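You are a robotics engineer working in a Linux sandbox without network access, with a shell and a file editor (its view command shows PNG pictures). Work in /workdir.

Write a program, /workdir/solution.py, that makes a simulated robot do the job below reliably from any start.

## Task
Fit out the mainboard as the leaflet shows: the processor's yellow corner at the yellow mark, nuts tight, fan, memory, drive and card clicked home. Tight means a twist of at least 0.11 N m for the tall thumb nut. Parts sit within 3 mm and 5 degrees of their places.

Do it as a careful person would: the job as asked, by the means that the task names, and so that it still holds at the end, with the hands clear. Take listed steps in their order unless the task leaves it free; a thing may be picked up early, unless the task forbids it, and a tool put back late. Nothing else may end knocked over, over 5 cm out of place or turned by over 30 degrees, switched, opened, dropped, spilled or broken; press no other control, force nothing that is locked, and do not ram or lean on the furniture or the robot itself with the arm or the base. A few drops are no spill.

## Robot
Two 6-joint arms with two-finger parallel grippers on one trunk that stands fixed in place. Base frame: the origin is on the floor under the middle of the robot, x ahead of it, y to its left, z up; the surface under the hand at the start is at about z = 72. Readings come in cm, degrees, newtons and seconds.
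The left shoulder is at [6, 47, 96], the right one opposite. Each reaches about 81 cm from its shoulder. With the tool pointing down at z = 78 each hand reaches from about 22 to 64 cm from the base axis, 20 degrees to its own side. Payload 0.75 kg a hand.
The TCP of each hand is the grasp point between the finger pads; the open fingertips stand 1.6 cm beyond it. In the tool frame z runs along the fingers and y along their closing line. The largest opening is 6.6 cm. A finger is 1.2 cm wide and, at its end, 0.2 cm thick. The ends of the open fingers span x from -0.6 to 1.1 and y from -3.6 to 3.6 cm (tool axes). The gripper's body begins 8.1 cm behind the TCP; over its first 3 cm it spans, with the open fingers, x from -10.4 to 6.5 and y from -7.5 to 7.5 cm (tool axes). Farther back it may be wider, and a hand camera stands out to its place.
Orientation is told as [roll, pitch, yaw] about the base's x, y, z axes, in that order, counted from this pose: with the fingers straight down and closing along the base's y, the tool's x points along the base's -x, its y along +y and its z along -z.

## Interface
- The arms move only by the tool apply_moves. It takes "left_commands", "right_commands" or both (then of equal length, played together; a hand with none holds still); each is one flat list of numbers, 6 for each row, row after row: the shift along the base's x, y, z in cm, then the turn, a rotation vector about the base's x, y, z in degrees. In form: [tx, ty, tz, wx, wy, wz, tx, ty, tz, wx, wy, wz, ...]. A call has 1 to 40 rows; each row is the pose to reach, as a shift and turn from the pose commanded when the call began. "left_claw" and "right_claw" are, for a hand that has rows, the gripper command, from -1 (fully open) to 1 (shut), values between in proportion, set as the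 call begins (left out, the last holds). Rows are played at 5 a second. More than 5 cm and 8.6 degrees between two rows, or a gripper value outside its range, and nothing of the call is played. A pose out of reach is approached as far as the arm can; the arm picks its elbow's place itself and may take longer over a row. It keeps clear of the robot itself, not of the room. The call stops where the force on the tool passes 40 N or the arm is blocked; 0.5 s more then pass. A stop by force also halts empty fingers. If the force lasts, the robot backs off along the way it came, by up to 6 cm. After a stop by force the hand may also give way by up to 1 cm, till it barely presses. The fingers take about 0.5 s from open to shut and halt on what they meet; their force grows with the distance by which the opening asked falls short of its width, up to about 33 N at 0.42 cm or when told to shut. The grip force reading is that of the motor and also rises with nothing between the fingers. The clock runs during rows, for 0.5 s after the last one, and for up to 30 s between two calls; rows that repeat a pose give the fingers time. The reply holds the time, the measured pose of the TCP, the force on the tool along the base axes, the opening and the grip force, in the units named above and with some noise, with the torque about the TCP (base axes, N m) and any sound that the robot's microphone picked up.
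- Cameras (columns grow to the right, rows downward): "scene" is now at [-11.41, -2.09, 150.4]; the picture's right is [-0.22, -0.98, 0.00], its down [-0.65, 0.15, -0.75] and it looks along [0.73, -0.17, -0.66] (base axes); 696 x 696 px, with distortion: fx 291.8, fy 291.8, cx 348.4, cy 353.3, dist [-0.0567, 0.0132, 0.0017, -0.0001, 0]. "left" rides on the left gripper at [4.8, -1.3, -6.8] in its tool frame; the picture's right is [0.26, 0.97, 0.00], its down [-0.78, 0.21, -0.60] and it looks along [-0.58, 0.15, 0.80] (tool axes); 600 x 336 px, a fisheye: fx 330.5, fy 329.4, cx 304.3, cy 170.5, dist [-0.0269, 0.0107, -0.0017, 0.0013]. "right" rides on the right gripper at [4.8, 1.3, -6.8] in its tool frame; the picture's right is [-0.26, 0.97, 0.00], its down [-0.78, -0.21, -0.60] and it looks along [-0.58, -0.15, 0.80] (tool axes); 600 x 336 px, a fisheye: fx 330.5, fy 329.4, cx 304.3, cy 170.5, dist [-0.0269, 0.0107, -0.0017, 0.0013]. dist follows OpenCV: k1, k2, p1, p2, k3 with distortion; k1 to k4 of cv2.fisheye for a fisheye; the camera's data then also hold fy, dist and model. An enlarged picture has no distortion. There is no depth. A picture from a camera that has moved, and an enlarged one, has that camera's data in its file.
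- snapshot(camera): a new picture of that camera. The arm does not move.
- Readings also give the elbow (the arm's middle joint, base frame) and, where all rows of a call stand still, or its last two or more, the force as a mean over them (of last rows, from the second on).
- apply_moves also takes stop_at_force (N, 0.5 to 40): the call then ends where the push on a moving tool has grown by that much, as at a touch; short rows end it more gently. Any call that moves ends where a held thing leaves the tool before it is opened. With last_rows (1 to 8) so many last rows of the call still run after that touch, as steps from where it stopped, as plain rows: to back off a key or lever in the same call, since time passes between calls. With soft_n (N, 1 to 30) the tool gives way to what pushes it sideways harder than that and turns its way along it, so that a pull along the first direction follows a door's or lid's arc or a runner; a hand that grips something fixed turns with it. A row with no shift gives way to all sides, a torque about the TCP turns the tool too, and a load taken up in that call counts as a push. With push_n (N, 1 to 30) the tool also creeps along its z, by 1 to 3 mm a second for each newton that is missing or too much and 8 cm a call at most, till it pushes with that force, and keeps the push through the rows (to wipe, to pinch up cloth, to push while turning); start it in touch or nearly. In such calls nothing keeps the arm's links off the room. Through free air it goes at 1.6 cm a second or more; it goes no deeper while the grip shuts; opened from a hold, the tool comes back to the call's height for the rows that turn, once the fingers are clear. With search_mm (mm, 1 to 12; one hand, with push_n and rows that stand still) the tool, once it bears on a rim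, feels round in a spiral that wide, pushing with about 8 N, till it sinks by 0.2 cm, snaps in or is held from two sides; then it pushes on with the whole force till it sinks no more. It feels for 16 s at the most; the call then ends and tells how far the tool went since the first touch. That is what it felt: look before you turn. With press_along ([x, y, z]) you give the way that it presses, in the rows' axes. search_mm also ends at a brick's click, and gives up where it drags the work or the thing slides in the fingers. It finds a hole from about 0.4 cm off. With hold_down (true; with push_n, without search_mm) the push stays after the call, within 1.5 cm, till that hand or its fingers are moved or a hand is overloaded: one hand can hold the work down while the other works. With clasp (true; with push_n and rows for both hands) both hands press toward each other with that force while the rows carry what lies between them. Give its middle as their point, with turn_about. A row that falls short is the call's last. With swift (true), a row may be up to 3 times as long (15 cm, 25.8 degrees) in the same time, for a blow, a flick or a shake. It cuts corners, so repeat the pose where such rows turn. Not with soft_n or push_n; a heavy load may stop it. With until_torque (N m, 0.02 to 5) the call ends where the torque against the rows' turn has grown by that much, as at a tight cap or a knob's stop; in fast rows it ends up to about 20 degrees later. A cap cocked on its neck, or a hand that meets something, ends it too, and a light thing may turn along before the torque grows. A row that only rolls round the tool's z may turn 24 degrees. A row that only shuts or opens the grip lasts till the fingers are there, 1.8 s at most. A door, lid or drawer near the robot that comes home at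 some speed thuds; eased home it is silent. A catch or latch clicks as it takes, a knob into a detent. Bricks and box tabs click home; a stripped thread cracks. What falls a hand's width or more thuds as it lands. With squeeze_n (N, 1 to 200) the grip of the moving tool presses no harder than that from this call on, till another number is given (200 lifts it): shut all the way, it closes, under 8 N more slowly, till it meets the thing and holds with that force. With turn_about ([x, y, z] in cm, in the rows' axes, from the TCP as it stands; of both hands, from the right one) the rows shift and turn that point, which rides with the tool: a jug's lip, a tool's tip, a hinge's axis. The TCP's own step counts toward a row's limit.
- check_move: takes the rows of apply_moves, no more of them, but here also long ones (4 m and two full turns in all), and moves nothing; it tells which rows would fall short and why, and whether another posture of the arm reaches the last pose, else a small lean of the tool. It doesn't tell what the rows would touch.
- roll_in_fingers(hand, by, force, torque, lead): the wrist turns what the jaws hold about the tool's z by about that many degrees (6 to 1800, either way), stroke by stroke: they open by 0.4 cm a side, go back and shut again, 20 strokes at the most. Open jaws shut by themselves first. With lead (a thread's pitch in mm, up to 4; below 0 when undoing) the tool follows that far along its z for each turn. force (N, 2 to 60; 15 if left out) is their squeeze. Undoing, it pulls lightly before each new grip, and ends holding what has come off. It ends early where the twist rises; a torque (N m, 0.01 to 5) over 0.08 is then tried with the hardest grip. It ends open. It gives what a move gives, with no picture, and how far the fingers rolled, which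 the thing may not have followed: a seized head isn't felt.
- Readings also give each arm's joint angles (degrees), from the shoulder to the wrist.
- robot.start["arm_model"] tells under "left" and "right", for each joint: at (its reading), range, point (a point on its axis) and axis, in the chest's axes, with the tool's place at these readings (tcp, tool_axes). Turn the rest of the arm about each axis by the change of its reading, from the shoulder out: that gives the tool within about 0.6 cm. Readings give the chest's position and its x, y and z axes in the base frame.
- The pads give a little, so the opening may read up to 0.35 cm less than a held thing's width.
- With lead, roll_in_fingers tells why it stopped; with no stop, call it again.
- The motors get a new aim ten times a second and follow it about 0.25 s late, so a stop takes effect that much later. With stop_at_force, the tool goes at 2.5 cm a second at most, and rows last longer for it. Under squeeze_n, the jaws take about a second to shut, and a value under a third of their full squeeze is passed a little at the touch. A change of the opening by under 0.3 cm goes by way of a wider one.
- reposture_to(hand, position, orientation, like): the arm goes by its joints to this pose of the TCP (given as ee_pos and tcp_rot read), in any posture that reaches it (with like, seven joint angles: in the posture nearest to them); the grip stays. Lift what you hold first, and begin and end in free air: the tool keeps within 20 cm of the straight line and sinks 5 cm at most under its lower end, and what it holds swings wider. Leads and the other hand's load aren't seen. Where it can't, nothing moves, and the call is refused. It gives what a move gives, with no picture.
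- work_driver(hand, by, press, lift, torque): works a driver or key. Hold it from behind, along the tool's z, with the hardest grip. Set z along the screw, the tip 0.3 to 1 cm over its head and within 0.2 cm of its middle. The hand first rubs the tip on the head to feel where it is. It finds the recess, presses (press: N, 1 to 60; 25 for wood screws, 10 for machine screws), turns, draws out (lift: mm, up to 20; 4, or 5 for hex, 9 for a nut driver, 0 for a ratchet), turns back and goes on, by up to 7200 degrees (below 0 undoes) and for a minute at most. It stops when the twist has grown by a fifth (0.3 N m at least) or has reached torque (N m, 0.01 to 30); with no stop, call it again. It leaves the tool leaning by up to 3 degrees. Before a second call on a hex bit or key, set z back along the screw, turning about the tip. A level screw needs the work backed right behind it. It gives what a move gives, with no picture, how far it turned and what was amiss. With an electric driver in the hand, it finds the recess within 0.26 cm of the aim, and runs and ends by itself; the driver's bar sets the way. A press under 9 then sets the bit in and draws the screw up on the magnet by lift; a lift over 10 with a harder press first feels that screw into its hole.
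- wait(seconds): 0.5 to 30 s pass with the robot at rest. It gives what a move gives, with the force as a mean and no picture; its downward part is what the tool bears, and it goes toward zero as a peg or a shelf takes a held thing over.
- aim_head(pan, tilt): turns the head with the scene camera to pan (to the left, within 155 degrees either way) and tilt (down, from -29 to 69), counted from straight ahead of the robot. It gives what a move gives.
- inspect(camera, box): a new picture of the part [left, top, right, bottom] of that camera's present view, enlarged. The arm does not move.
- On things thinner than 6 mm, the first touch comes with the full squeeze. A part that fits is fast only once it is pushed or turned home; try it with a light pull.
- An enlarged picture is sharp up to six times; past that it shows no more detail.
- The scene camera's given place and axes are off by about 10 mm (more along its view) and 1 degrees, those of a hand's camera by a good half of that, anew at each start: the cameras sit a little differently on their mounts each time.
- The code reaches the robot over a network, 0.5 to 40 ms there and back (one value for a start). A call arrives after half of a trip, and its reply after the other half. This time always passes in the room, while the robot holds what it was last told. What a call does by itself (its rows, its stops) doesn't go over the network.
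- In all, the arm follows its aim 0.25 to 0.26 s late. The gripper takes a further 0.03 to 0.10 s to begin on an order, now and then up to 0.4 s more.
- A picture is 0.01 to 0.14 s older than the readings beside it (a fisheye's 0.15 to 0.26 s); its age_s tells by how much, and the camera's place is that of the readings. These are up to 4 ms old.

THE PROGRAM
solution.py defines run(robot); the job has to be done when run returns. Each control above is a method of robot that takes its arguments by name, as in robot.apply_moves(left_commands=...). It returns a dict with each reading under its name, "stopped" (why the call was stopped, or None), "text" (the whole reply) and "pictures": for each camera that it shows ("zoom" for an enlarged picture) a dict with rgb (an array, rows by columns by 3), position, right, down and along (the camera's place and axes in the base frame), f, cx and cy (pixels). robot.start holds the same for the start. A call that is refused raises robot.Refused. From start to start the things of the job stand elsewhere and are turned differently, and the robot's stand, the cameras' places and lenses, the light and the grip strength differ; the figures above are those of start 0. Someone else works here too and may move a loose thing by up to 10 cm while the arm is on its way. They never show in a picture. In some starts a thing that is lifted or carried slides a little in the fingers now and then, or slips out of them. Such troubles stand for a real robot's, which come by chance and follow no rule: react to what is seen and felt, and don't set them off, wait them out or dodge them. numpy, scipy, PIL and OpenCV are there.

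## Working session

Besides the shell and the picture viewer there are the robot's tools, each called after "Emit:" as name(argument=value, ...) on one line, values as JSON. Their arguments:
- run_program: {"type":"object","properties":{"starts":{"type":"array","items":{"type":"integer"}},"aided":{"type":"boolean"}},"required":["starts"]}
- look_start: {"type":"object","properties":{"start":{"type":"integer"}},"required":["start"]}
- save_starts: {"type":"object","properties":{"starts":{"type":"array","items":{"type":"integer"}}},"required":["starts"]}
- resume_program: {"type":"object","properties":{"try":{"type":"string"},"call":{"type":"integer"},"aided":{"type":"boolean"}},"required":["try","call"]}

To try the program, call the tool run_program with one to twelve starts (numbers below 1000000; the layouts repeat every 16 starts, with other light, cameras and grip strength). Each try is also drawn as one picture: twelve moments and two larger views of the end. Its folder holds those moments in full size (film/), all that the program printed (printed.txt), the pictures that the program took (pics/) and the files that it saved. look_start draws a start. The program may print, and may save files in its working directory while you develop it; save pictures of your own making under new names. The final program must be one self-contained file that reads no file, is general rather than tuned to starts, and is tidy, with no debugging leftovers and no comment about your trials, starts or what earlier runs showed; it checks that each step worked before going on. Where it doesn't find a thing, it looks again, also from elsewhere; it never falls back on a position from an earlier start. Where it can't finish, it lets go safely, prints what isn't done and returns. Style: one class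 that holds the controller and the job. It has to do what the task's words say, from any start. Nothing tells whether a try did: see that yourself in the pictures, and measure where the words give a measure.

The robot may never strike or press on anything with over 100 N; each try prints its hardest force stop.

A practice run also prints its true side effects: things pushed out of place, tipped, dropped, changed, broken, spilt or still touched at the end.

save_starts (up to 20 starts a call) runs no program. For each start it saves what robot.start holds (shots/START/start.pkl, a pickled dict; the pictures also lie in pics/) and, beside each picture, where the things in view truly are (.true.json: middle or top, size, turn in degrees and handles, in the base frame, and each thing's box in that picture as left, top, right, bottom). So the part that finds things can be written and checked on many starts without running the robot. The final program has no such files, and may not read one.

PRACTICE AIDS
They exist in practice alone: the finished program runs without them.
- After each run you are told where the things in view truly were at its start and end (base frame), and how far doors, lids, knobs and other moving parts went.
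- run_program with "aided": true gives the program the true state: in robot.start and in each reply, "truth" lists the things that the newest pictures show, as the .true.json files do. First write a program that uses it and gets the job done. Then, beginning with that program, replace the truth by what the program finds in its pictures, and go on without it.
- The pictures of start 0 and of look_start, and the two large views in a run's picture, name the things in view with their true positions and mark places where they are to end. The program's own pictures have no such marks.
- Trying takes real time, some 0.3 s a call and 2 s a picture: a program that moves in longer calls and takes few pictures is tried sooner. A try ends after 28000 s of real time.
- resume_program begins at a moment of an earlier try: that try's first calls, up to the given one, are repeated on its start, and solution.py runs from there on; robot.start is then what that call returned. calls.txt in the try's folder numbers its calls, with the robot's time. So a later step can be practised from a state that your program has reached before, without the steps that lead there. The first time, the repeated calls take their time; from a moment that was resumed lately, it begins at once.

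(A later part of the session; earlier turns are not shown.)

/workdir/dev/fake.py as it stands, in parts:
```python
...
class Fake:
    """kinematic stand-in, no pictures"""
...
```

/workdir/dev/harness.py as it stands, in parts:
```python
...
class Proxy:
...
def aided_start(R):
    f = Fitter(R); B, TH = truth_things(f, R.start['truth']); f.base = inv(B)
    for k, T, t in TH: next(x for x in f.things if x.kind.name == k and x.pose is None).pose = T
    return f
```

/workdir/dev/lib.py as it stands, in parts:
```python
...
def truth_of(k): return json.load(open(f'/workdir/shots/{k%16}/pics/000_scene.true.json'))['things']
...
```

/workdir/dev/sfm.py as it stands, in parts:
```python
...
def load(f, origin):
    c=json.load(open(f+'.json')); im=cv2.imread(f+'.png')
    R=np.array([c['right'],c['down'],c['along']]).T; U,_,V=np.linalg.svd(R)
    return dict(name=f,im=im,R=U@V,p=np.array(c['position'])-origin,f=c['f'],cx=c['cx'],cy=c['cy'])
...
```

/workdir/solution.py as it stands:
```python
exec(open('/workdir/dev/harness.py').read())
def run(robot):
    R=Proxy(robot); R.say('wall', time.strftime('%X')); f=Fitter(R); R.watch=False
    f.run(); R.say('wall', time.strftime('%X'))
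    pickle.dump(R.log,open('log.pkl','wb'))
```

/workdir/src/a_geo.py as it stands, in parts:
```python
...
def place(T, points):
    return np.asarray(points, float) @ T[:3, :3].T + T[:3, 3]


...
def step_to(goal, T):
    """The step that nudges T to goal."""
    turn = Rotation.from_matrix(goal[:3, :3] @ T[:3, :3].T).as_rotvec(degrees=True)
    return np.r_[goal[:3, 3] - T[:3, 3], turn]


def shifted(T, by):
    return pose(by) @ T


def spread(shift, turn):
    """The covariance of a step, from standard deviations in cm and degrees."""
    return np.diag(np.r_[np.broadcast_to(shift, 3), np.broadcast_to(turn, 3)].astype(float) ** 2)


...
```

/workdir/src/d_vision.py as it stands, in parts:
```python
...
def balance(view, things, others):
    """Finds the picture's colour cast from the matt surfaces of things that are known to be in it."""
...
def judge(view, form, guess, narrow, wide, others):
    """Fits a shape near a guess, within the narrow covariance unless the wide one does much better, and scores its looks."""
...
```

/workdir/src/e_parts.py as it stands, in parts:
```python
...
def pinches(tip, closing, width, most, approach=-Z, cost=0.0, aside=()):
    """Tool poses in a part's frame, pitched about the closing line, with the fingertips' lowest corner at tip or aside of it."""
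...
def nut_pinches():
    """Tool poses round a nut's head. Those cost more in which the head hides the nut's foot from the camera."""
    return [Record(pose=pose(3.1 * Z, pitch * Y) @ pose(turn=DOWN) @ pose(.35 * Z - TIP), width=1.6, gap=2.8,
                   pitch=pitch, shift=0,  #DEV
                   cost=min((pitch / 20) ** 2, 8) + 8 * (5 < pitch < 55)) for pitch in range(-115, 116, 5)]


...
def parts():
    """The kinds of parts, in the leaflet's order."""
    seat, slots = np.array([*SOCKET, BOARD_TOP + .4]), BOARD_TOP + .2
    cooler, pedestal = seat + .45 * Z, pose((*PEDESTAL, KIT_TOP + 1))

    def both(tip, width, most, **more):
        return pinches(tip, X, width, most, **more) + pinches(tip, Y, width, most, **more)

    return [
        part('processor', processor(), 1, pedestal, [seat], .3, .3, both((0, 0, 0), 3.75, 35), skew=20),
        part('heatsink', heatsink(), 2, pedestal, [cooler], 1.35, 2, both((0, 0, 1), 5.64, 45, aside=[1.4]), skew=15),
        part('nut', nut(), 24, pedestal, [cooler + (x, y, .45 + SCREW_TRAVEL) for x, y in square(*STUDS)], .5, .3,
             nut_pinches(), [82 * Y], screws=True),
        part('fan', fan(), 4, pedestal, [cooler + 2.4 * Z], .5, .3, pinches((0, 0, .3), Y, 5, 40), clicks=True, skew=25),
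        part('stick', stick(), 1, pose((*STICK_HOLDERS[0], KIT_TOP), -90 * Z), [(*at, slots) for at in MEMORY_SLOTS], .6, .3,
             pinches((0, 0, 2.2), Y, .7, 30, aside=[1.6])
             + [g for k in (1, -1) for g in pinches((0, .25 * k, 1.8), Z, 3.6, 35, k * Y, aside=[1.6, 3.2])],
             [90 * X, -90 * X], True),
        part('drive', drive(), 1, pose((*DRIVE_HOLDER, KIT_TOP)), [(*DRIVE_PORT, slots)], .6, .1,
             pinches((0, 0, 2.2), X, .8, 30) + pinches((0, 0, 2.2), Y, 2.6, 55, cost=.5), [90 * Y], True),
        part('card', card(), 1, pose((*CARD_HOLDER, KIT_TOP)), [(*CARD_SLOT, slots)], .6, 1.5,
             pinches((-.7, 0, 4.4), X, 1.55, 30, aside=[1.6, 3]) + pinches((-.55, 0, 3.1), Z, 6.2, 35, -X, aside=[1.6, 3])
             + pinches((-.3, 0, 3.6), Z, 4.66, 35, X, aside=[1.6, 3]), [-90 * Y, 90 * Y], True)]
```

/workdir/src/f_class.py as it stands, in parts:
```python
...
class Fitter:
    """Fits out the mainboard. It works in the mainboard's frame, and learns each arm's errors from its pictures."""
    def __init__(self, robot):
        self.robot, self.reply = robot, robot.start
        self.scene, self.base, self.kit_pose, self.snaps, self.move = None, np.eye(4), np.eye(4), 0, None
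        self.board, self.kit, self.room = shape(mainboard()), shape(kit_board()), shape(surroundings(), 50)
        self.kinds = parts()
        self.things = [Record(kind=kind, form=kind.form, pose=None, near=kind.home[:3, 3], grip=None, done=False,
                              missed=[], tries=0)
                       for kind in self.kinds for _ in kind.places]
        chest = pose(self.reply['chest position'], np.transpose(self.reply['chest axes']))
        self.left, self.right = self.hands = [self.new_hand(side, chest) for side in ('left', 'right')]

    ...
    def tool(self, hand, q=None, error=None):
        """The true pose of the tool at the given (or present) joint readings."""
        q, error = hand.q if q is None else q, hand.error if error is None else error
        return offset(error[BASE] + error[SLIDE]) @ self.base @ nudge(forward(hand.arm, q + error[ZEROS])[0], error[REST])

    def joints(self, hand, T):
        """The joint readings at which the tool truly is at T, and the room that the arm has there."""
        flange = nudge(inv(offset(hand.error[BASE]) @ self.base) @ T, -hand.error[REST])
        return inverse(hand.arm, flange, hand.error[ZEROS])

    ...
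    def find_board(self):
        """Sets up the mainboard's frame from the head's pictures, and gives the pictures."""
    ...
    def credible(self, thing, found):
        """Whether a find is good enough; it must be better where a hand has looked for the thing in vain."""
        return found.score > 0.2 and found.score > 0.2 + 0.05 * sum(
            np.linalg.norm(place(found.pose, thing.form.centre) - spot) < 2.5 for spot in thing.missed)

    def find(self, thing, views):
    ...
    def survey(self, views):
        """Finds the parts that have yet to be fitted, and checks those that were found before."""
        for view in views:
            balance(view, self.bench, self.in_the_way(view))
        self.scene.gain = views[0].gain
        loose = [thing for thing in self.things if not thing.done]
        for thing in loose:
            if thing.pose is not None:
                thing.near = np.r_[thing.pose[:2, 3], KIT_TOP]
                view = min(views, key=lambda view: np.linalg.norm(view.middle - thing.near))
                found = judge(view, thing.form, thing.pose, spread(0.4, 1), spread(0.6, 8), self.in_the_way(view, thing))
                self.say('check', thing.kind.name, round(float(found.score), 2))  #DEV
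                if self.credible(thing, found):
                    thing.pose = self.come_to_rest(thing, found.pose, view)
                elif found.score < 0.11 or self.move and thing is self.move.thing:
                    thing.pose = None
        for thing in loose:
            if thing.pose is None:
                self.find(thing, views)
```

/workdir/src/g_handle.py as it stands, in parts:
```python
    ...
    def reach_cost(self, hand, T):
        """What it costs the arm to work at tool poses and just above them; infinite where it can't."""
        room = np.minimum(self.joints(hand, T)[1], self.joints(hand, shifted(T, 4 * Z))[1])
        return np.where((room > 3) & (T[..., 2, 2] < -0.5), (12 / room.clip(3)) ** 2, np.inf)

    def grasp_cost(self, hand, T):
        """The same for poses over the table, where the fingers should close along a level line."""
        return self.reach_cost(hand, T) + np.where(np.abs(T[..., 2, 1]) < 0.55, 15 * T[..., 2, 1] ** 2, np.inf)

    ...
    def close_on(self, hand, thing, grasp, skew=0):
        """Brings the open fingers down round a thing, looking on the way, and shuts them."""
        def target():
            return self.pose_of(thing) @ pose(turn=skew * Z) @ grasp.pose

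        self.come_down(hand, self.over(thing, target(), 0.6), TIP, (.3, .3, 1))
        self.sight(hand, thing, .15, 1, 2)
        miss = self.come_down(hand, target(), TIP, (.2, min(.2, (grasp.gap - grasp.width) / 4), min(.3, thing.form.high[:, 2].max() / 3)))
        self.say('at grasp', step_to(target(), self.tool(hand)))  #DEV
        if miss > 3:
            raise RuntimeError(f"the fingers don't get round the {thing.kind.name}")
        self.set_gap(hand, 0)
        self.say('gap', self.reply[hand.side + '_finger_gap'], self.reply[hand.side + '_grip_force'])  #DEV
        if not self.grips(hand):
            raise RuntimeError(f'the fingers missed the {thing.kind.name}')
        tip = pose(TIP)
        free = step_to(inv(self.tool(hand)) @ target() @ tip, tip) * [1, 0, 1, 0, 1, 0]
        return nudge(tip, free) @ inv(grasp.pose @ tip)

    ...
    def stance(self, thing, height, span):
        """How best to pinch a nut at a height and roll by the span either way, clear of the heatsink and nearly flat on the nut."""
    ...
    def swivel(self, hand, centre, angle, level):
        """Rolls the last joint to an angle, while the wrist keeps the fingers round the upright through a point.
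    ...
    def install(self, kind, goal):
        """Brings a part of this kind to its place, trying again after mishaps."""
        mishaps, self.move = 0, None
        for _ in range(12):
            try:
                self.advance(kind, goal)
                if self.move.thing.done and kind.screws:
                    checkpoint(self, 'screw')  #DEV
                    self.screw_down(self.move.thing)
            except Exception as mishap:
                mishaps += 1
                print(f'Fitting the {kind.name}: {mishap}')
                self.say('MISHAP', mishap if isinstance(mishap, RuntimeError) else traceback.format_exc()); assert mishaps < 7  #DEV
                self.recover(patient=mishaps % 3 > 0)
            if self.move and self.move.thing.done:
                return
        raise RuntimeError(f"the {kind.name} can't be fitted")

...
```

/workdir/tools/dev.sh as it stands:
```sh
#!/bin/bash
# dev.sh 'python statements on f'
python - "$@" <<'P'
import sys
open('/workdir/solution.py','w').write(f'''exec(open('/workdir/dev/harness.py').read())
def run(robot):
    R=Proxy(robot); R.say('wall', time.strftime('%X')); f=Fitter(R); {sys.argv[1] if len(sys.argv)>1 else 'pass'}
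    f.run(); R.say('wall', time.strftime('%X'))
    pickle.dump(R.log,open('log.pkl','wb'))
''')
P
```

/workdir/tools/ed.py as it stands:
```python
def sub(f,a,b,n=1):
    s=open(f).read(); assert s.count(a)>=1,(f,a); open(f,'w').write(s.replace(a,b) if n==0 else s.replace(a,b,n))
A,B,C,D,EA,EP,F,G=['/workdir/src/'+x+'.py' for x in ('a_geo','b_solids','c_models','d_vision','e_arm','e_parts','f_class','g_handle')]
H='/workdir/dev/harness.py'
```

```bash
cd /workdir; export OMP_NUM_THREADS=1 OPENBLAS_NUM_THREADS=1; cat > /tmp/e2.py <<'E'
exec(open('/workdir/tools/ed.py').read())
sub(EP,"nut_pinches(), [82 * Y]","nut_pinches() + pinches((-.2, 0, 1.9), Z, 3.8, 0, -X, cost=10), [82 * Y]")
sub(G,'''        return self.reach_cost(hand, T) + np.where(np.abs(T[..., 2, 1]) < 0.55, 15 * T[..., 2, 1] ** 2, np.inf)''',
'''        slope, lean = T[..., 2, 1], 1 + T[..., 2, 2]
        return self.reach_cost(hand, T) + np.where(np.abs(slope) < 0.55, 15 * slope ** 2 + lean, np.inf)''')
sub(G,"min(.3, thing.form.high[:, 2].max() / 3)","min(.25, thing.form.high[:, 2].max() / 3)")
sub(G,"assert mishaps < 7","assert mishaps < 5 and self.reply['time_s'] < getattr(self, 'cap', 1700)")
E
python /tmp/e2.py; python dev/t17.py 15 & cat > dev/t52.py <<'E'
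exec(open('/workdir/dev/fake.py').read().split("if __name__")[0])
os.makedirs('/tmp/fake',exist_ok=True); os.chdir('/tmp/fake')
def pic(f): c=json.load(open(f[:-4]+'.json')); c['rgb']=cv2.imread(f)[...,::-1]; return c
for k in map(int,sys.argv[1:]):
    d=glob.glob(f'/workdir/runs/02[78]_start{k}')[0]; R=Fake(k%16); Zs=sorted(glob.glob(d+'/pics/*zoom.png'))
    R.snapshot=lambda camera: dict(pictures={'scene':pic(sorted(glob.glob(d+'/pics/*scene.png'))[-1])})
    R.inspect=lambda camera,box: dict(pictures={'zoom':pic(Zs.pop(0))})
    f=Fitter(Proxy(R)); f.say=lambda *a:None; views=f.find_board(); v=views[2]; balance(v,f.bench,[])
    b=[t for t in truth_of(k) if t['name']=='test mainboard'][0]['centre']
    s=''
    for kind in f.kinds[4:]:
        C=[(np.array(x['centre'])-[b[0],b[1],72]).round(1) for x in truth_of(k) if KIND.get(x['name'])==kind.name]
        j=judge(v,kind.form,kind.home,spread(.3,1),spread(.5,8),[])
        s+=f' | {kind.name} {j.rival} {step_to(j.pose,kind.home).round(1)} true {C[0] if C else None}'
    print(k,s,flush=True)
    cv2.imwrite(f'/tmp/v{k}.png',v.rgb[...,::-1])
E
python dev/t52.py 16 17 18 19 20 21 22 23 24 25 26 27 28 29 30 31; wait
```

```text
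16  | stick [(0.83, 0.34), (0.83, 0.35)] [-0.2  0.1  0.2 -0.3 -1.2 -0.2] true [-10.4 -23.5   3. ] | drive [(0.86, 0.13), (0.87, 0.13)] [ 0.1 -0.1 -0.2  0.2  0.1  1.3] true [ -7.8 -35.    3. ] | card [(0.78, 0.25), (0.78, 0.25)] [ 0.1 -0.  -0.1  0.9  0.3  0.9] true [  3.5 -24.    4.7]
17  | stick [(0.84, 0.43), (0.83, 0.43)] [-0.   0.1  0.2 -0.5 -3.6 -0.2] true [-10.4 -23.5   3. ] | drive [(0.82, 0.39), (0.83, 0.39)] [ 0.1 -0.1 -0.3  0.4  0.3  1.4] true [ -7.8 -35.    3. ] | card [(0.23, 0.01), (0.38, 0.05)] [ -0.1  -0.3  -0.    2.9 -32.4   3.6] true [  3.2 -33.2   2. ]
18  | stick [(0.85, 0.4), (0.82, 0.38)] [-0.3  0.1  0.4 -0.2 -1.5 -0.1] true [-10.4 -23.5   3. ] | drive [(0.86, 0.36), (0.86, 0.37)] [ 0.3 -0.2 -0.4  0.4 -0.   1.3] true [ -7.8 -35.    3. ] | card [(0.24, 0.02), (0.26, 0.02)] [ 0.3 -0.7  0.2 11.8  1.1 13.6] true [  1.4 -28.4   2.9]
15 proc l25(5.1) | heat l25(3.8) | nut l-20(2.2)[l18:161][l21:20] | nut l-35(5.0)[r12:161][r15:20] | nut l-10(1.2)[l9:161][l9:20] | nut l0(13.8)>-5,15>l-35(5.9)[r3:161][r6:20] | fan l25(3.8) | stic r5(0.8) | stic r-5(1.3) | driv r0(0.8) | card r5(0.7) 18.6
19  | stick [(0.85, 0.32), (0.85, 0.34)] [-0.1  0.1  0.3 -0.4 -3.2 -0.2] true [-10.4 -23.5   3. ] | drive [(0.85, 0.18), (0.85, 0.18)] [ 0.2 -0.1 -0.3  0.5 -0.2  1.3] true [ -7.8 -35.    3. ] | card [(0.76, 0.28), (0.76, 0.28)] [ 0.3 -0.1 -0.4  0.8  0.1  0.7] true [  3.5 -24.    4.7]
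20  | stick [(0.83, 0.4), (0.81, 0.4)] [-0.2  0.1  0.4 -0.2 -1.6 -0.1] true [-10.4 -23.5   3. ] | drive [(0.86, 0.38), (0.85, 0.38)] [ 0.3 -0.2 -0.4  0.3 -0.2  1.5] true [ -7.8 -35.    3. ] | card [(0.8, 0.33), (0.8, 0.33)] [ 0.3 -0.1 -0.3  0.7  0.3  0.7] true [  3.5 -24.    4.7]
21  | stick [(0.83, 0.39), (0.8, 0.37)] [-0.3  0.1  0.4 -0.1 -1.4 -0.1] true [-10.4 -23.5   3. ] | drive [(0.83, 0.33), (0.85, 0.32)] [ 0.3 -0.2 -0.4  0.2  0.2  1.3] true [ -7.8 -35.    3. ] | card [(0.29, 0.03), (0.32, 0.06)] [  0.8  -0.3   0.5  25.6  10.4 -11.8] true [  6.5 -26.5   4.7]
22  | stick [(0.88, 0.4), (0.88, 0.39)] [-0.1  0.1  0.2 -0.4 -2.8 -0.2] true [-10.4 -23.5   3. ] | drive [(0.87, 0.26), (0.87, 0.27)] [ 0.1 -0.2 -0.2  0.1 -0.1  1.2] true [ -7.8 -35.    3. ] | card [(0.22, 0.01), (0.46, 0.12)] [-2.1 -1.9 -1.3 11.8 14.5 -3.3] true [  1.1 -29.1   4.7]
23  | stick [(0.85, 0.4), (0.84, 0.39)] [-0.   0.1  0.3 -0.6 -3.9 -0.2] true [-10.4 -23.5   3. ] | drive [(0.88, 0.45), (0.89, 0.45)] [ 0.2 -0.2 -0.3  0.3 -0.1  1.3] true [ -7.8 -35.    3. ] | card [(0.24, 0.01), (0.25, 0.02)] [ 0.9  0.   0.4 -0.7 -1.2  0.8] true [  2.5 -29.6   3.2]
24  | stick [(0.85, 0.44), (0.83, 0.43)] [-0.   0.1  0.2 -0.5 -3.7 -0.3] true [-10.4 -23.5   3. ] | drive [(0.88, 0.41), (0.88, 0.4)] [ 0.2 -0.2 -0.3  0.3  0.1  1.6] true [ -7.8 -35.    3. ] | card [(0.3, 0.03), (0.34, 0.03)] [ 0.5 -0.6  0.7 -0.7 -0.9  1. ] true [  2.3 -25.1   3.2]
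25  | stick [(0.88, 0.48), (0.88, 0.48)] [-0.   0.1  0.2 -0.5 -2.7 -0.2] true [-10.4 -23.5   3. ] | drive [(0.8, 0.31), (0.8, 0.3)] [ 0.2 -0.2 -0.3  0.2 -0.3  1.3] true [ -7.9 -35.    3. ] | card [(0.29, 0.02), (0.44, 0.04)] [ -0.6   0.5   0.7   4.4 -30.    1.6] true [ 10.2 -23.3   2. ]
26  | stick [(0.84, 0.38), (0.81, 0.33)] [-0.3  0.1  0.4 -0.2 -1.4 -0.1] true [-10.4 -23.5   3. ] | drive [(0.87, 0.29), (0.88, 0.3)] [ 0.2 -0.2 -0.3  0.4  0.1  1.8] true [ -7.8 -35.    3. ] | card [(0.24, 0.01), (0.37, 0.04)] [  0.    0.3  -0.4   8.3 -32.9   6.4] true [  6.2 -35.5   2. ]
27  | stick [(0.85, 0.37), (0.81, 0.39)] [-0.3  0.2  0.4 -0.2 -1.3 -0.1] true [-10.4 -23.5   3. ] | drive [(0.89, 0.37), (0.89, 0.37)] [ 0.2 -0.2 -0.3  0.4  0.   1.7] true [ -7.8 -35.    3. ] | card [(0.29, 0.02), (0.27, 0.04)] [ 0.5  0.1  0.4 -1.5 -0.5 -0. ] true [  3.6 -33.    2.7]
28  | stick [(0.85, 0.41), (0.85, 0.4)] [ 0.   0.   0.1 -0.5 -3.3 -0.2] true [-10.4 -23.5   3. ] | drive [(0.87, 0.14), (0.86, 0.13)] [ 0.1 -0.2 -0.2  0.2  0.   1.3] true [ -7.8 -35.    3. ] | card [(0.8, 0.3), (0.79, 0.31)] [ 0.2 -0.1 -0.2  0.8  0.1  0.8] true [  3.5 -24.    4.7]
29  | stick [(0.87, 0.37), (0.86, 0.36)] [-0.3  0.1  0.4 -0.3 -1.4 -0.2] true [-10.4 -23.5   3. ] | drive [(0.89, 0.41), (0.89, 0.4)] [ 0.3 -0.2 -0.4  0.2  0.1  1.4] true [ -7.8 -35.    3. ] | card [(0.81, 0.33), (0.81, 0.33)] [ 0.3 -0.1 -0.3  0.4  0.3  0.6] true [  3.5 -24.    4.7]
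30  | stick [(0.87, 0.4), (0.87, 0.41)] [-0.   0.1  0.2 -0.4 -3.3 -0.2] true [-10.4 -23.5   3. ] | drive [(0.88, 0.26), (0.88, 0.26)] [ 0.1 -0.2 -0.2  0.2  0.   1.4] true [ -7.8 -35.    3. ] | card [(0.28, 0.01), (0.38, 0.02)] [ -0.1   0.3  -0.2   5.1 -31.    4.5] true [  5.5 -15.5   2. ]
31  | stick [(0.82, 0.34), (0.83, 0.33)] [-0.3  0.2  0.4 -0.1 -1.6 -0. ] true [-10.4 -23.5   3. ] | drive [(0.87, 0.37), (0.87, 0.36)] [ 0.2 -0.2 -0.4  0.7  0.4  1.4] true [ -7.8 -35.    3. ] | card [(0.73, 0.29), (0.73, 0.29)] [ 0.3 -0.1 -0.3  0.9  0.3  0.9] true [  3.5 -24.    4.7][ WARN:0@6.846] global loadsave.cpp:1063 imwrite_ Unsupported depth image for selected encoder is fallbacked to CV_8U.
```

```bash
cd /workdir; export OMP_NUM_THREADS=1 OPENBLAS_NUM_THREADS=1; cat > /tmp/e2.py <<'E'
exec(open('/workdir/tools/ed.py').read())
sub(F,'''        """Whether a find is good enough; it must be better where a hand has looked for the thing in vain."""
        return found.score > 0.2 and found.score > 0.2 + 0.05 * sum(
            np.linalg.norm(place(found.pose, thing.form.centre) - spot) < 2.5 for spot in thing.missed)
''','''        """Whether a find is good enough; it must be better where a hand has looked for the thing in vain."""
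        return found.score > 0.1 and found.score > (0.1 if found.support > 0.8 else 0.2) + 0.05 * sum(
            np.linalg.norm(place(found.pose, thing.form.centre) - spot) < 2.5 for spot in thing.missed)
''')
sub(F,"elif found.score < 0.11 or self.move and thing is self.move.thing:","elif found.score < 0.11 or self.move is None or thing is self.move.thing:")
sub(F,'''        self.things = [Record(kind=kind, form=kind.form, pose=None, near=kind.home[:3, 3], grip=None, done=False,
                              missed=[], tries=0)
                       for kind in self.kinds for _ in kind.places]
''','''        self.things = [Record(kind=kind, form=kind.form, pose=None if k or kind.stands else kind.home, near=kind.home[:3, 3],
                              grip=None, done=False, missed=[], tries=0) for kind in self.kinds for k in range(len(kind.places))]
''')
sub(H,"    for k, T, t in TH: next(","    for x in f.things: x.pose = None\n    for k, T, t in TH: next(")
E
python /tmp/e2.py; (python dev/t28.py 16 18 20 22 24 26 28 30 > /tmp/a.txt 2>&1 & python dev/t28.py 17 19 21 23 25 27 29 31 > /tmp/b.txt 2>&1; wait); cat /tmp/a.txt /tmp/b.txt | sort | cut -c1-330; tools/dev.sh "R.watch=False"
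```

```text
16 0.25 [0.49 1.58 0.46] [0.34, 0.41, 0.5, 0.53, 0.45, 0.47, 0.4, 0.29]  17
17 0.30 [-0.29 -1.89 -1.18] [0.31, 0.46, 0.46, 0.47, 0.44, 0.28, 0.37, 0.38, 0.13, 0.43]  22
18 0.27 [-0.3  -0.23 -0.25] [0.36, 0.44, 0.52, 0.53, 0.46, 0.46, 0.33, 0.38, 0.14, 0.34]  25
19 0.20 [0.82 1.7  0.83] [0.36, 0.41, 0.56, 0.48, 0.37, 0.47, 0.33, 0.23]  23
20 0.29 [-0.08  0.68 -0.05] [0.37, 0.42, 0.49, 0.49, 0.5, 0.47, 0.41, 0.37]  heatsink [ 0.13  0.11 -0.2 ] 17
21 0.24 [-0.32 -1.11 -0.81] [0.36, 0.42, 0.51, 0.54, 0.52, 0.49, 0.37, 0.35, 0.33]  21
22 0.30 [-0.46  0.71  0.24] [0.4, 0.55, 0.44, 0.32, 0.27, 0.25, 0.42, 0.28, 0.37]  18
23 0.33 [2.52 1.23 0.52] [0.3, 0.35, 0.44, 0.43, 0.32, 0.15, 0.0, 0.22, 0.26, 0.38, 0.0, 0.36]  54
24 0.32 [-0.48  0.71  0.55] [0.36, 0.4, 0.49, 0.48, 0.51, 0.48, 0.35, 0.37, 0.11, 0.37]  21
25 0.27 [-1.14  0.48 -0.34] [0.34, 0.46, 0.46, 0.46, 0.43, 0.38, 0.42, 0.44, 0.15, 0.31]  stick [-0.26  0.03 -0.01] card [-0.17  0.04 -0.33] 23
26 0.27 [ 0.06 -0.77 -0.01] [0.36, 0.49, 0.5, 0.49, 0.44, 0.29, 0.39, 0.33, 0.14, 0.32]  23
27 0.32 [-0.5  -0.77  0.49] [0.34, 0.45, 0.5, 0.52, 0.45, 0.47, 0.34, 0.33, 0.04, 0.14, 0.22]  44
28 0.33 [ 0.97 -1.01  0.12] [0.33, 0.48, 0.45, 0.42, 0.46, 0.28, 0.36, 0.34]  15
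29 0.32 [ 0.2  -0.99 -0.11] [0.32, 0.48, 0.54, 0.53, 0.49, 0.52, 0.38, 0.36]  14
30 0.27 [ 0.32 -0.49 -0.48] [0.37, 0.42, 0.49, 0.53, 0.47, 0.51, 0.39, 0.28, 0.0, 0.3]  23
31 0.25 [0.06 0.22 0.41] [0.3, 0.38, 0.45, 0.43, 0.32, 0.0, 0.28, 0.33, 0.32]  heatsink [ 0.2   0.15 -0.23] 19
```

```bash
cd /workdir; export OMP_NUM_THREADS=1 OPENBLAS_NUM_THREADS=1; cat > dev/t53.py <<'E'
exec(open('/workdir/dev/fake.py').read().split("if __name__")[0])
os.makedirs('/tmp/fake',exist_ok=True); os.chdir('/tmp/fake')
for k,i in ((2,1),(2,0),(1,0),(6,1),(11,0)):
    f=aided_start(Proxy(Fake(k))); f.say=lambda *a: print('   ',*a)
    K=f.kinds; T=f.things; T[0].pose=K[0].places[0]; T[1].pose=K[1].places[0]
    t=T[2]; t.pose=shifted(K[2].places[i],-.43*Z); f.move=Record(hand=f.left)
    st=f.stance(t,3.05,20); h=st.hand; h.q=f.joints(h,st.pose)[0]; h.row=h.q.copy(); c=place(st.pose,PINCH); mid=h.q[5]
    def lr(hand,path,exact):
        for q in path[::2]+path[-1:]:
            Tt=f.tool(hand,q); print(q.round(1),(place(Tt,PINCH)-c).round(2),'tilt',round(Tt[2,1]/DEG,1),'yaw',round(np.arctan2(Tt[1,1],Tt[0,1])/DEG))
        hand.q=path[-1]; return [q for q in path]+[path[-1]]*3,0
    f.lead_rows=lr; f.command=lambda *a,**k:None
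    for s in (-1,1): f.swivel(h,c,mid+20*s,True); print()
E
python dev/t53.py
```

```text
    stance 20 left [135  36 168] 17.6 [ 43.  60.  50.   2.  34. -15.]
[ 42.1  57.5  53.2   9.1  33.5 -14.9] [ 0. -0.  0.] tilt 0.3 yaw 39
[ 40.7  57.5  53.9  17.9  33.2 -28.2] [0. 0. 0.] tilt 0.2 yaw 33
[ 40.   57.5  54.3  22.5  33.  -34.9] [0. 0. 0.] tilt 0.2 yaw 30

[ 39.9  57.5  54.4  22.8  33.  -34.9] [-0.  0.  0.] tilt 0.0 yaw 31
[ 41.3  57.5  53.5  13.9  33.3 -21.5] [ 0. -0.  0.] tilt -0.2 yaw 36
[42.7 57.5 53.1  5.3 33.5 -8.2] [ 0. -0.  0.] tilt -0.2 yaw 43
[44.1 57.5 53.  -3.  33.5  5.1] [ 0. -0.  0.] tilt -0.2 yaw 49
[44.1 57.5 53.  -3.  33.5  5.1] [ 0. -0.  0.] tilt -0.2 yaw 49

    stance 20 left [120  21   0] 11.5 [ 36.  58.  50.  10.  54. 151.]
[ 35.6  55.3  52.2  10.6  53.7 150.8] [-0. -0.  0.] tilt 0.0 yaw -150
[ 34.2  55.3  52.9  16.3  53.3 137.5] [0. 0. 0.] tilt -0.2 yaw -159
[ 33.3  55.3  53.4  19.6  53.  130.8] [0. 0. 0.] tilt -0.2 yaw -163

[ 33.3  55.3  53.5  19.9  53.  130.8] [-0.  0.  0.] tilt -0.0 yaw -163
[ 34.9  55.3  52.5  13.6  53.5 144.1] [ 0. -0.  0.] tilt 0.2 yaw -154
[ 36.3  55.3  52.    8.1  53.8 157.5] [ 0. -0.  0.] tilt 0.1 yaw -145
[ 37.6  55.3  51.8   3.3  54.  170.8] [ 0. -0.  0.] tilt 0.1 yaw -135
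[ 37.6  55.3  51.8   3.3  54.  170.8] [ 0. -0.  0.] tilt 0.1 yaw -135

    stance 20 right [240  18 180] 12.4 [ 43.  57.  50.   6.  56. -20.]
[ 42.9  55.7  50.4   6.2  56.8 -19.7] [ 0. -0.  0.] tilt 0.0 yaw 150
[ 41.7  55.7  50.8  10.8  56.7 -33.1] [ 0. -0.  0.] tilt -0.1 yaw 160
[ 40.9  55.7  51.   13.5  56.6 -39.7] [ 0. -0.  0.] tilt -0.2 yaw 165

[ 40.9  55.7  51.1  13.7  56.6 -39.7] [-0. -0.  0.] tilt -0.0 yaw 165
[ 42.2  55.7  50.6   8.7  56.7 -26.4] [0. 0. 0.] tilt 0.1 yaw 155
[ 43.5  55.7  50.3   4.2  56.8 -13.1] [0. 0. 0.] tilt 0.1 yaw 145
[44.6 55.7 50.2  0.  56.9  0.3] [0. 0. 0.] tilt 0.1 yaw 134
[44.6 55.7 50.2  0.  56.9  0.3] [0. 0. 0.] tilt 0.1 yaw 134

    stance 20 right [225   3 180] 9.4 [38. 41. 80.  0. 56. -7.]
[38.2 39.6 79.6  0.4 57.8 -7. ] [ 0. -0.  0.] tilt 0.0 yaw 135
[ 37.9  39.6  79.7   1.2  57.8 -20.4] [-0.  0.  0.] tilt -0.0 yaw 148
[ 37.8  39.6  79.7   1.7  57.8 -27. ] [-0. -0.  0.] tilt -0.0 yaw 154

[ 37.8  39.6  79.7   1.7  57.8 -27. ] [-0. -0.  0.] tilt -0.0 yaw 154
[ 38.   39.6  79.7   0.9  57.8 -13.7] [0. 0. 0.] tilt 0.0 yaw 141
[38.3 39.6 79.6  0.  57.8 -0.4] [0. 0. 0.] tilt 0.0 yaw 129
[38.5 39.6 79.7 -0.8 57.8 13. ] [ 0. -0.  0.] tilt 0.0 yaw 116
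[38.5 39.6 79.7 -0.8 57.8 13. ] [ 0. -0.  0.] tilt 0.0 yaw 116

    stance 20 right [225  27 192] 15.9 [ 41.  60.  47.   2.  46. -17.]
[ 39.8  57.7  49.2   8.   46.3 -17.2] [0. 0. 0.] tilt -0.2 yaw 143
[ 38.2  57.7  49.8  15.   46.  -30.6] [ 0. -0.  0.] tilt -0.2 yaw 151
[ 37.5  57.7  50.2  18.7  45.9 -37.2] [ 0. -0.  0.] tilt -0.2 yaw 155

[ 37.4  57.7  50.2  18.9  45.8 -37.2] [-0. -0.  0.] tilt -0.0 yaw 155
[ 38.9  57.7  49.4  11.8  46.2 -23.9] [0. 0. 0.] tilt 0.2 yaw 147
[ 40.4  57.7  49.    5.2  46.3 -10.6] [0. 0. 0.] tilt 0.1 yaw 138
[41.8 57.7 48.9 -1.2 46.4  2.8] [0. 0. 0.] tilt 0.1 yaw 130
[41.8 57.7 48.9 -1.2 46.4  2.8] [0. 0. 0.] tilt 0.1 yaw 130
```

Emit:
run_program(starts=[47,45,32,49], aided=true)

```text
start 47: the program ran to its end; ended at 1293 s after 651 calls; force stops 0; side effects: none; picture: runs/043_start47/film.png
truly, at the start (base frame, cm): processor middle [42.0, 16.0, 74.4], turned -90.0 degrees; finned heatsink middle [38.5, 39.2, 74.0], turned 24.0 degrees; tall thumb nut middle [29.7, 16.6, 72.8], turned -7.0 degrees; tall thumb nut middle [34.5, 21.2, 75.1], turned -90.0 degrees; tall thumb nut middle [37.1, 25.6, 75.1], turned 23.0 degrees; tall thumb nut middle [37.4, 29.1, 75.1], turned -177.0 degrees; white heatsink fan middle [50.5, 16.0, 73.9], turned -90.0 degrees; red memory stick middle [34.9, -26.5, 75.0], turned 180.0 degrees; red memory stick middle [39.9, -26.5, 75.0], turned 180.0 degrees; plug-in drive middle [37.5, -38.0, 75.0], turned -90.0 degrees; graphics card middle [48.8, -27.0, 76.7], turned -90.0 degrees; test mainboard middle [45.3, -3.0, 75.6], turned -90.0 degrees; blue kit board middle [43.5, -3.0, 73.2], turned -90.0 degrees; mainboard leaflet middle [69.0, 9.1, 85.7], turned -92.0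 degrees; dropper cap middle [74.3, 48.8, 78.9], turned 0.0 degrees
truly, at the end (base frame, cm): finned heatsink middle [47.6, 0.4, 77.5], turned 94.0 degrees; tall thumb nut middle [29.7, 16.6, 72.8], turned -7.0 degrees; tall thumb nut middle [44.3, 4.0, 78.5], turned -12.0 degrees; tall thumb nut middle [50.3, 4.4, 78.4], turned -176.0 degrees; tall thumb nut middle [50.8, -3.3, 78.4], turned 14.0 degrees; white heatsink fan middle [50.5, 16.0, 73.9], turned -90.0 degrees; red memory stick middle [34.9, -26.5, 75.0], turned 180.0 degrees; red memory stick middle [39.9, -26.5, 75.0], turned 180.0 degrees; plug-in drive middle [37.5, -38.0, 75.0], turned -90.0 degrees; graphics card middle [48.8, -27.0, 76.7], turned -90.0 degrees; laptop battery middle [33.0, -64.0, 72.8], turned -89.0 degrees; solid state drive middle [42.0, -60.0, 72.7], turned -92.0 degrees; blue brush middle [32.0, 71.3, 72.3], turned -82.0 degrees; plastic spudger middle [36.0, 71.0, 72.2], turned -94.0 degrees; blue parts tray middle [37.5, -71.0, 72.9], turned -90.0 degrees; alcohol pad middle [44.0, 70.0, 73.4], turned -90.0 degrees
Tightening a nut: the fingers slid off the nut
Tightening a nut: the hand was stopped
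Tightening a nut: the fingers slid off the nut
Tightening a nut: the fingers slid off the nut
Tightening a nut: the hand was stopped
The twist of a nut reads only 0.04 N m.
Fitting the nut: the nut doesn't go home
Tightening a nut: the hand was stopped
Tightening a nut: the hand was stopped
Tightening a nut: the fingers slid off the nut
Tightening a nut: the fingers slid off the nut
Tightening a nut: the fingers slid off the nut
Tightening a nut: the fingers slid off the nut
Tightening a nut: the fingers slid off the nut
Fitting the nut: the nut is off its stud
Tightening a nut: the fingers slid off the nut
Tightening a nut: the hand was stopped
Tightening a nut: the fingers slid off the nut
Fitting the nut: no hand can get at the nut
Fitting the nut: no hand can get at the nut
Fitting the nut: no hand can get at the nut
Fitting the nut: no hand can get at the nut
Fitting the nut: no hand can get at the nut
Giving up: 
Not fitted: nut, fan, stick, stick, drive, card

start 45: the program ran to its end; ended at 429 s after 141 calls; force stops 0; side effects: none; picture: runs/043_start45/film.png
truly, at the start (base frame, cm): processor middle [47.0, 21.0, 74.4], turned -90.0 degrees; finned heatsink middle [50.0, 32.9, 74.6], turned 44.0 degrees; tall thumb nut middle [42.6, 21.4, 75.1], turned 28.0 degrees; tall thumb nut middle [36.8, 25.3, 75.1], turned 29.0 degrees; tall thumb nut middle [35.5, 32.2, 73.9], turned 28.0 degrees; tall thumb nut middle [40.7, 36.9, 75.1], turned -63.0 degrees; white heatsink fan middle [55.5, 21.0, 73.9], turned -90.0 degrees; red memory stick middle [39.9, -21.5, 75.0], turned 180.0 degrees; red memory stick middle [44.9, -21.5, 75.0], turned 180.0 degrees; plug-in drive middle [42.5, -33.0, 75.0], turned -90.0 degrees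; graphics card middle [53.8, -22.0, 76.7], turned -90.0 degrees; blue kit board middle [48.5, 2.0, 73.2], turned -90.0 degrees; test mainboard middle [50.3, 2.0, 75.6], turned -90.0 degrees
truly, at the end (base frame, cm): finned heatsink middle [52.8, 3.5, 77.5], turned -90.0 degrees; tall thumb nut middle [42.6, 21.4, 75.1], turned 28.0 degrees; tall thumb nut middle [55.9, 7.3, 78.8], turned -88.0 degrees; tall thumb nut middle [35.5, 32.2, 73.9], turned 28.0 degrees; tall thumb nut middle [57.0, 5.5, 77.2], turned -42.0 degrees; white heatsink fan middle [57.5, 25.7, 73.9], turned -89.0 degrees; red memory stick middle [39.9, -21.5, 75.0], turned 180.0 degrees; red memory stick middle [44.9, -21.5, 75.0], turned 180.0 degrees; plug-in drive middle [42.5, -33.0, 75.0], turned -90.0 degrees; graphics card middle [53.8, -22.0, 76.7], turned -90.0 degrees; laptop battery middle [38.0, -59.0, 72.8], turned -89.0 degrees; solid state drive middle [47.0, -55.0, 72.7], turned -92.0 degrees; blue parts tray middle [42.5, -66.0, 72.9], turned -90.0 degrees; solid state drive middle [47.0, -66.5, 72.7], turned -87.0 degrees; blue brush middle [37.0, 76.3, 72.3], turned -82.0 degrees; plastic spudger middle [41.0, 76.0, 72.2], turned -94.0 degrees
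Fitting the nut: the fingers lost their hold
Fitting the nut: out of reach
Fitting the nut: the fingers lost their hold
Giving up: a nut isn't in sight
Not fitted: nut, nut, nut, nut, fan, stick, stick, drive, card

start 32: the program ran to its end; ended at 1370 s after 704 calls; force stops 0; side effects: none; picture: runs/043_start32/film.png
truly, at the start (base frame, cm): processor middle [47.0, 1.0, 74.4], turned -90.0 degrees; finned heatsink middle [55.7, 18.9, 74.6], turned -98.0 degrees; tall thumb nut middle [33.9, 2.1, 73.9], turned 94.0 degrees; tall thumb nut middle [45.3, 4.9, 75.1], turned 2.0 degrees; tall thumb nut middle [43.3, 12.8, 75.1], turned -12.0 degrees; tall thumb nut middle [35.0, 17.9, 73.9], turned 153.0 degrees; white heatsink fan middle [55.5, 1.0, 73.9], turned -90.0 degrees; red memory stick middle [39.9, -41.5, 75.0], turned -180.0 degrees; red memory stick middle [44.9, -41.5, 75.0], turned -180.0 degrees; plug-in drive middle [42.5, -53.0, 75.0], turned -90.0 degrees; graphics card middle [53.8, -42.0, 76.7], turned -90.0 degrees; blue kit board middle [48.5, -18.0, 73.2], turned -90.0 degrees; test mainboard middle [50.3, -18.0, 75.6], turned -90.0 degrees; computer mouse middle [75.4, -45.9, 74.1], turned -94.0 degrees
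truly, at the end (base frame, cm): finned heatsink middle [53.0, -16.5, 77.5], turned -90.0 degrees; tall thumb nut middle [56.0, -12.7, 78.4], turned -175.0 degrees; tall thumb nut middle [55.9, -20.5, 78.4], turned 170.0 degrees; tall thumb nut middle [50.0, -12.7, 78.5], turned -36.0 degrees; tall thumb nut middle [49.9, -20.5, 78.5], turned 19.0 degrees; white heatsink fan middle [53.0, -16.5, 79.2], turned 90.0 degrees; red memory stick middle [51.9, -27.2, 77.2], turned -90.0 degrees; red memory stick middle [51.9, -24.5, 77.2], turned -90.0 degrees; plug-in drive middle [42.3, -24.0, 77.2], turned -89.0 degrees; graphics card middle [50.3, -42.0, 74.0], turned -89.0 degrees; blue brush middle [37.0, 56.3, 72.3], turned -82.0 degrees; plastic spudger middle [41.0, 56.0, 72.2], turned -94.0 degrees; alcohol pad middle [49.0, 55.0, 73.4], turned -90.0 degrees; laptop battery middle [38.0, -79.0, 72.8], turned -89.0 degrees; solid state drive middle [47.0, -75.0, 72.7], turned -92.0 degrees; blue kit board middle [48.5, -18.0, 73.2], turned -90.0 degrees
Fitting the processor: the processor doesn't go home
Fitting the processor: the processor doesn't go home
Fitting the processor: the processor doesn't go home
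Fitting the card: stopped in row 9 (right hand): the held thing left the tool; the commanded pose is now the measured one
Fitting the card: no hand can get at the card
Fitting the card: no hand can get at the card
Fitting the card: no hand can get at the card
Fitting the card: no hand can get at the card
Giving up: 
Not fitted: card

start 49: the program ran to its end; ended at 1730 s after 899 calls; force stops 0; side effects: none; picture: runs/043_start49/film.png
truly, at the start (base frame, cm): processor middle [42.0, 11.0, 74.4], turned -90.0 degrees; finned heatsink middle [45.5, 28.8, 74.6], turned 136.0 degrees; tall thumb nut middle [29.5, 12.1, 73.9], turned 116.0 degrees; tall thumb nut middle [39.5, 16.5, 75.1], turned 81.0 degrees; tall thumb nut middle [36.4, 18.8, 75.1], turned 89.0 degrees; tall thumb nut middle [32.7, 26.7, 75.1], turned 159.0 degrees; white heatsink fan middle [50.5, 11.0, 73.9], turned -90.0 degrees; red memory stick middle [34.9, -31.5, 75.0], turned 180.0 degrees; red memory stick middle [39.9, -31.5, 75.0], turned 180.0 degrees; plug-in drive middle [37.5, -43.0, 75.0], turned -90.0 degrees; graphics card middle [48.5, -41.2, 74.0], turned -165.0 degrees; test mainboard middle [45.3, -8.0, 75.6], turned -90.0 degrees; blue kit board middle [43.5, -8.0, 73.2], turned -90.0 degrees; mainboard leaflet middle [68.5, 4.0, 85.7], turned -90.0 degrees
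truly, at the end (base frame, cm): finned heatsink middle [47.3, -7.1, 77.5], turned -89.0 degrees; tall thumb nut middle [50.1, -3.3, 78.4], turned -170.0 degrees; tall thumb nut middle [44.1, -3.3, 78.5], turned 160.0 degrees; tall thumb nut middle [50.2, -11.1, 78.4], turned 18.0 degrees; tall thumb nut middle [44.2, -11.1, 78.5], turned -5.0 degrees; white heatsink fan middle [47.3, -7.1, 79.3], turned -179.0 degrees; red memory stick middle [35.0, -31.4, 75.0], turned 180.0 degrees; red memory stick middle [46.3, -15.4, 77.2], turned -89.0 degrees; plug-in drive middle [37.5, -43.0, 75.0], turned -90.0 degrees; graphics card middle [48.5, -41.2, 74.0], turned -165.0 degrees; blue brush middle [32.0, 66.3, 72.3], turned -82.0 degrees; plastic spudger middle [36.0, 66.0, 72.2], turned -94.0 degrees; laptop battery middle [33.0, -69.0, 72.8], turned -89.0 degrees; alcohol pad middle [44.0, 65.0, 73.4], turned -90.0 degrees; solid state drive middle [42.0, -65.0, 72.7], turned -92.0 degrees; blue parts tray middle [37.5, -76.0, 72.9], turned -90.0 degrees
Fitting the processor: stopped in row 20 (right hand): the held thing left the tool; the commanded pose is now the measured one
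Fitting the nut: stopped in row 9 (left hand): the held thing left the tool; the commanded pose is now the measured one
Tightening a nut: the fingers slid off the nut
Tightening a nut: the hand was stopped
Tightening a nut: the hand was stopped
Fitting the nut: the nut isn't where it was
Fitting the nut: the nut doesn't go home
Tightening a nut: the fingers slid off the nut
Fitting the stick: the stick doesn't go home
Fitting the stick: the stick doesn't go home
Giving up: 
Not fitted: stick, drive, card
```

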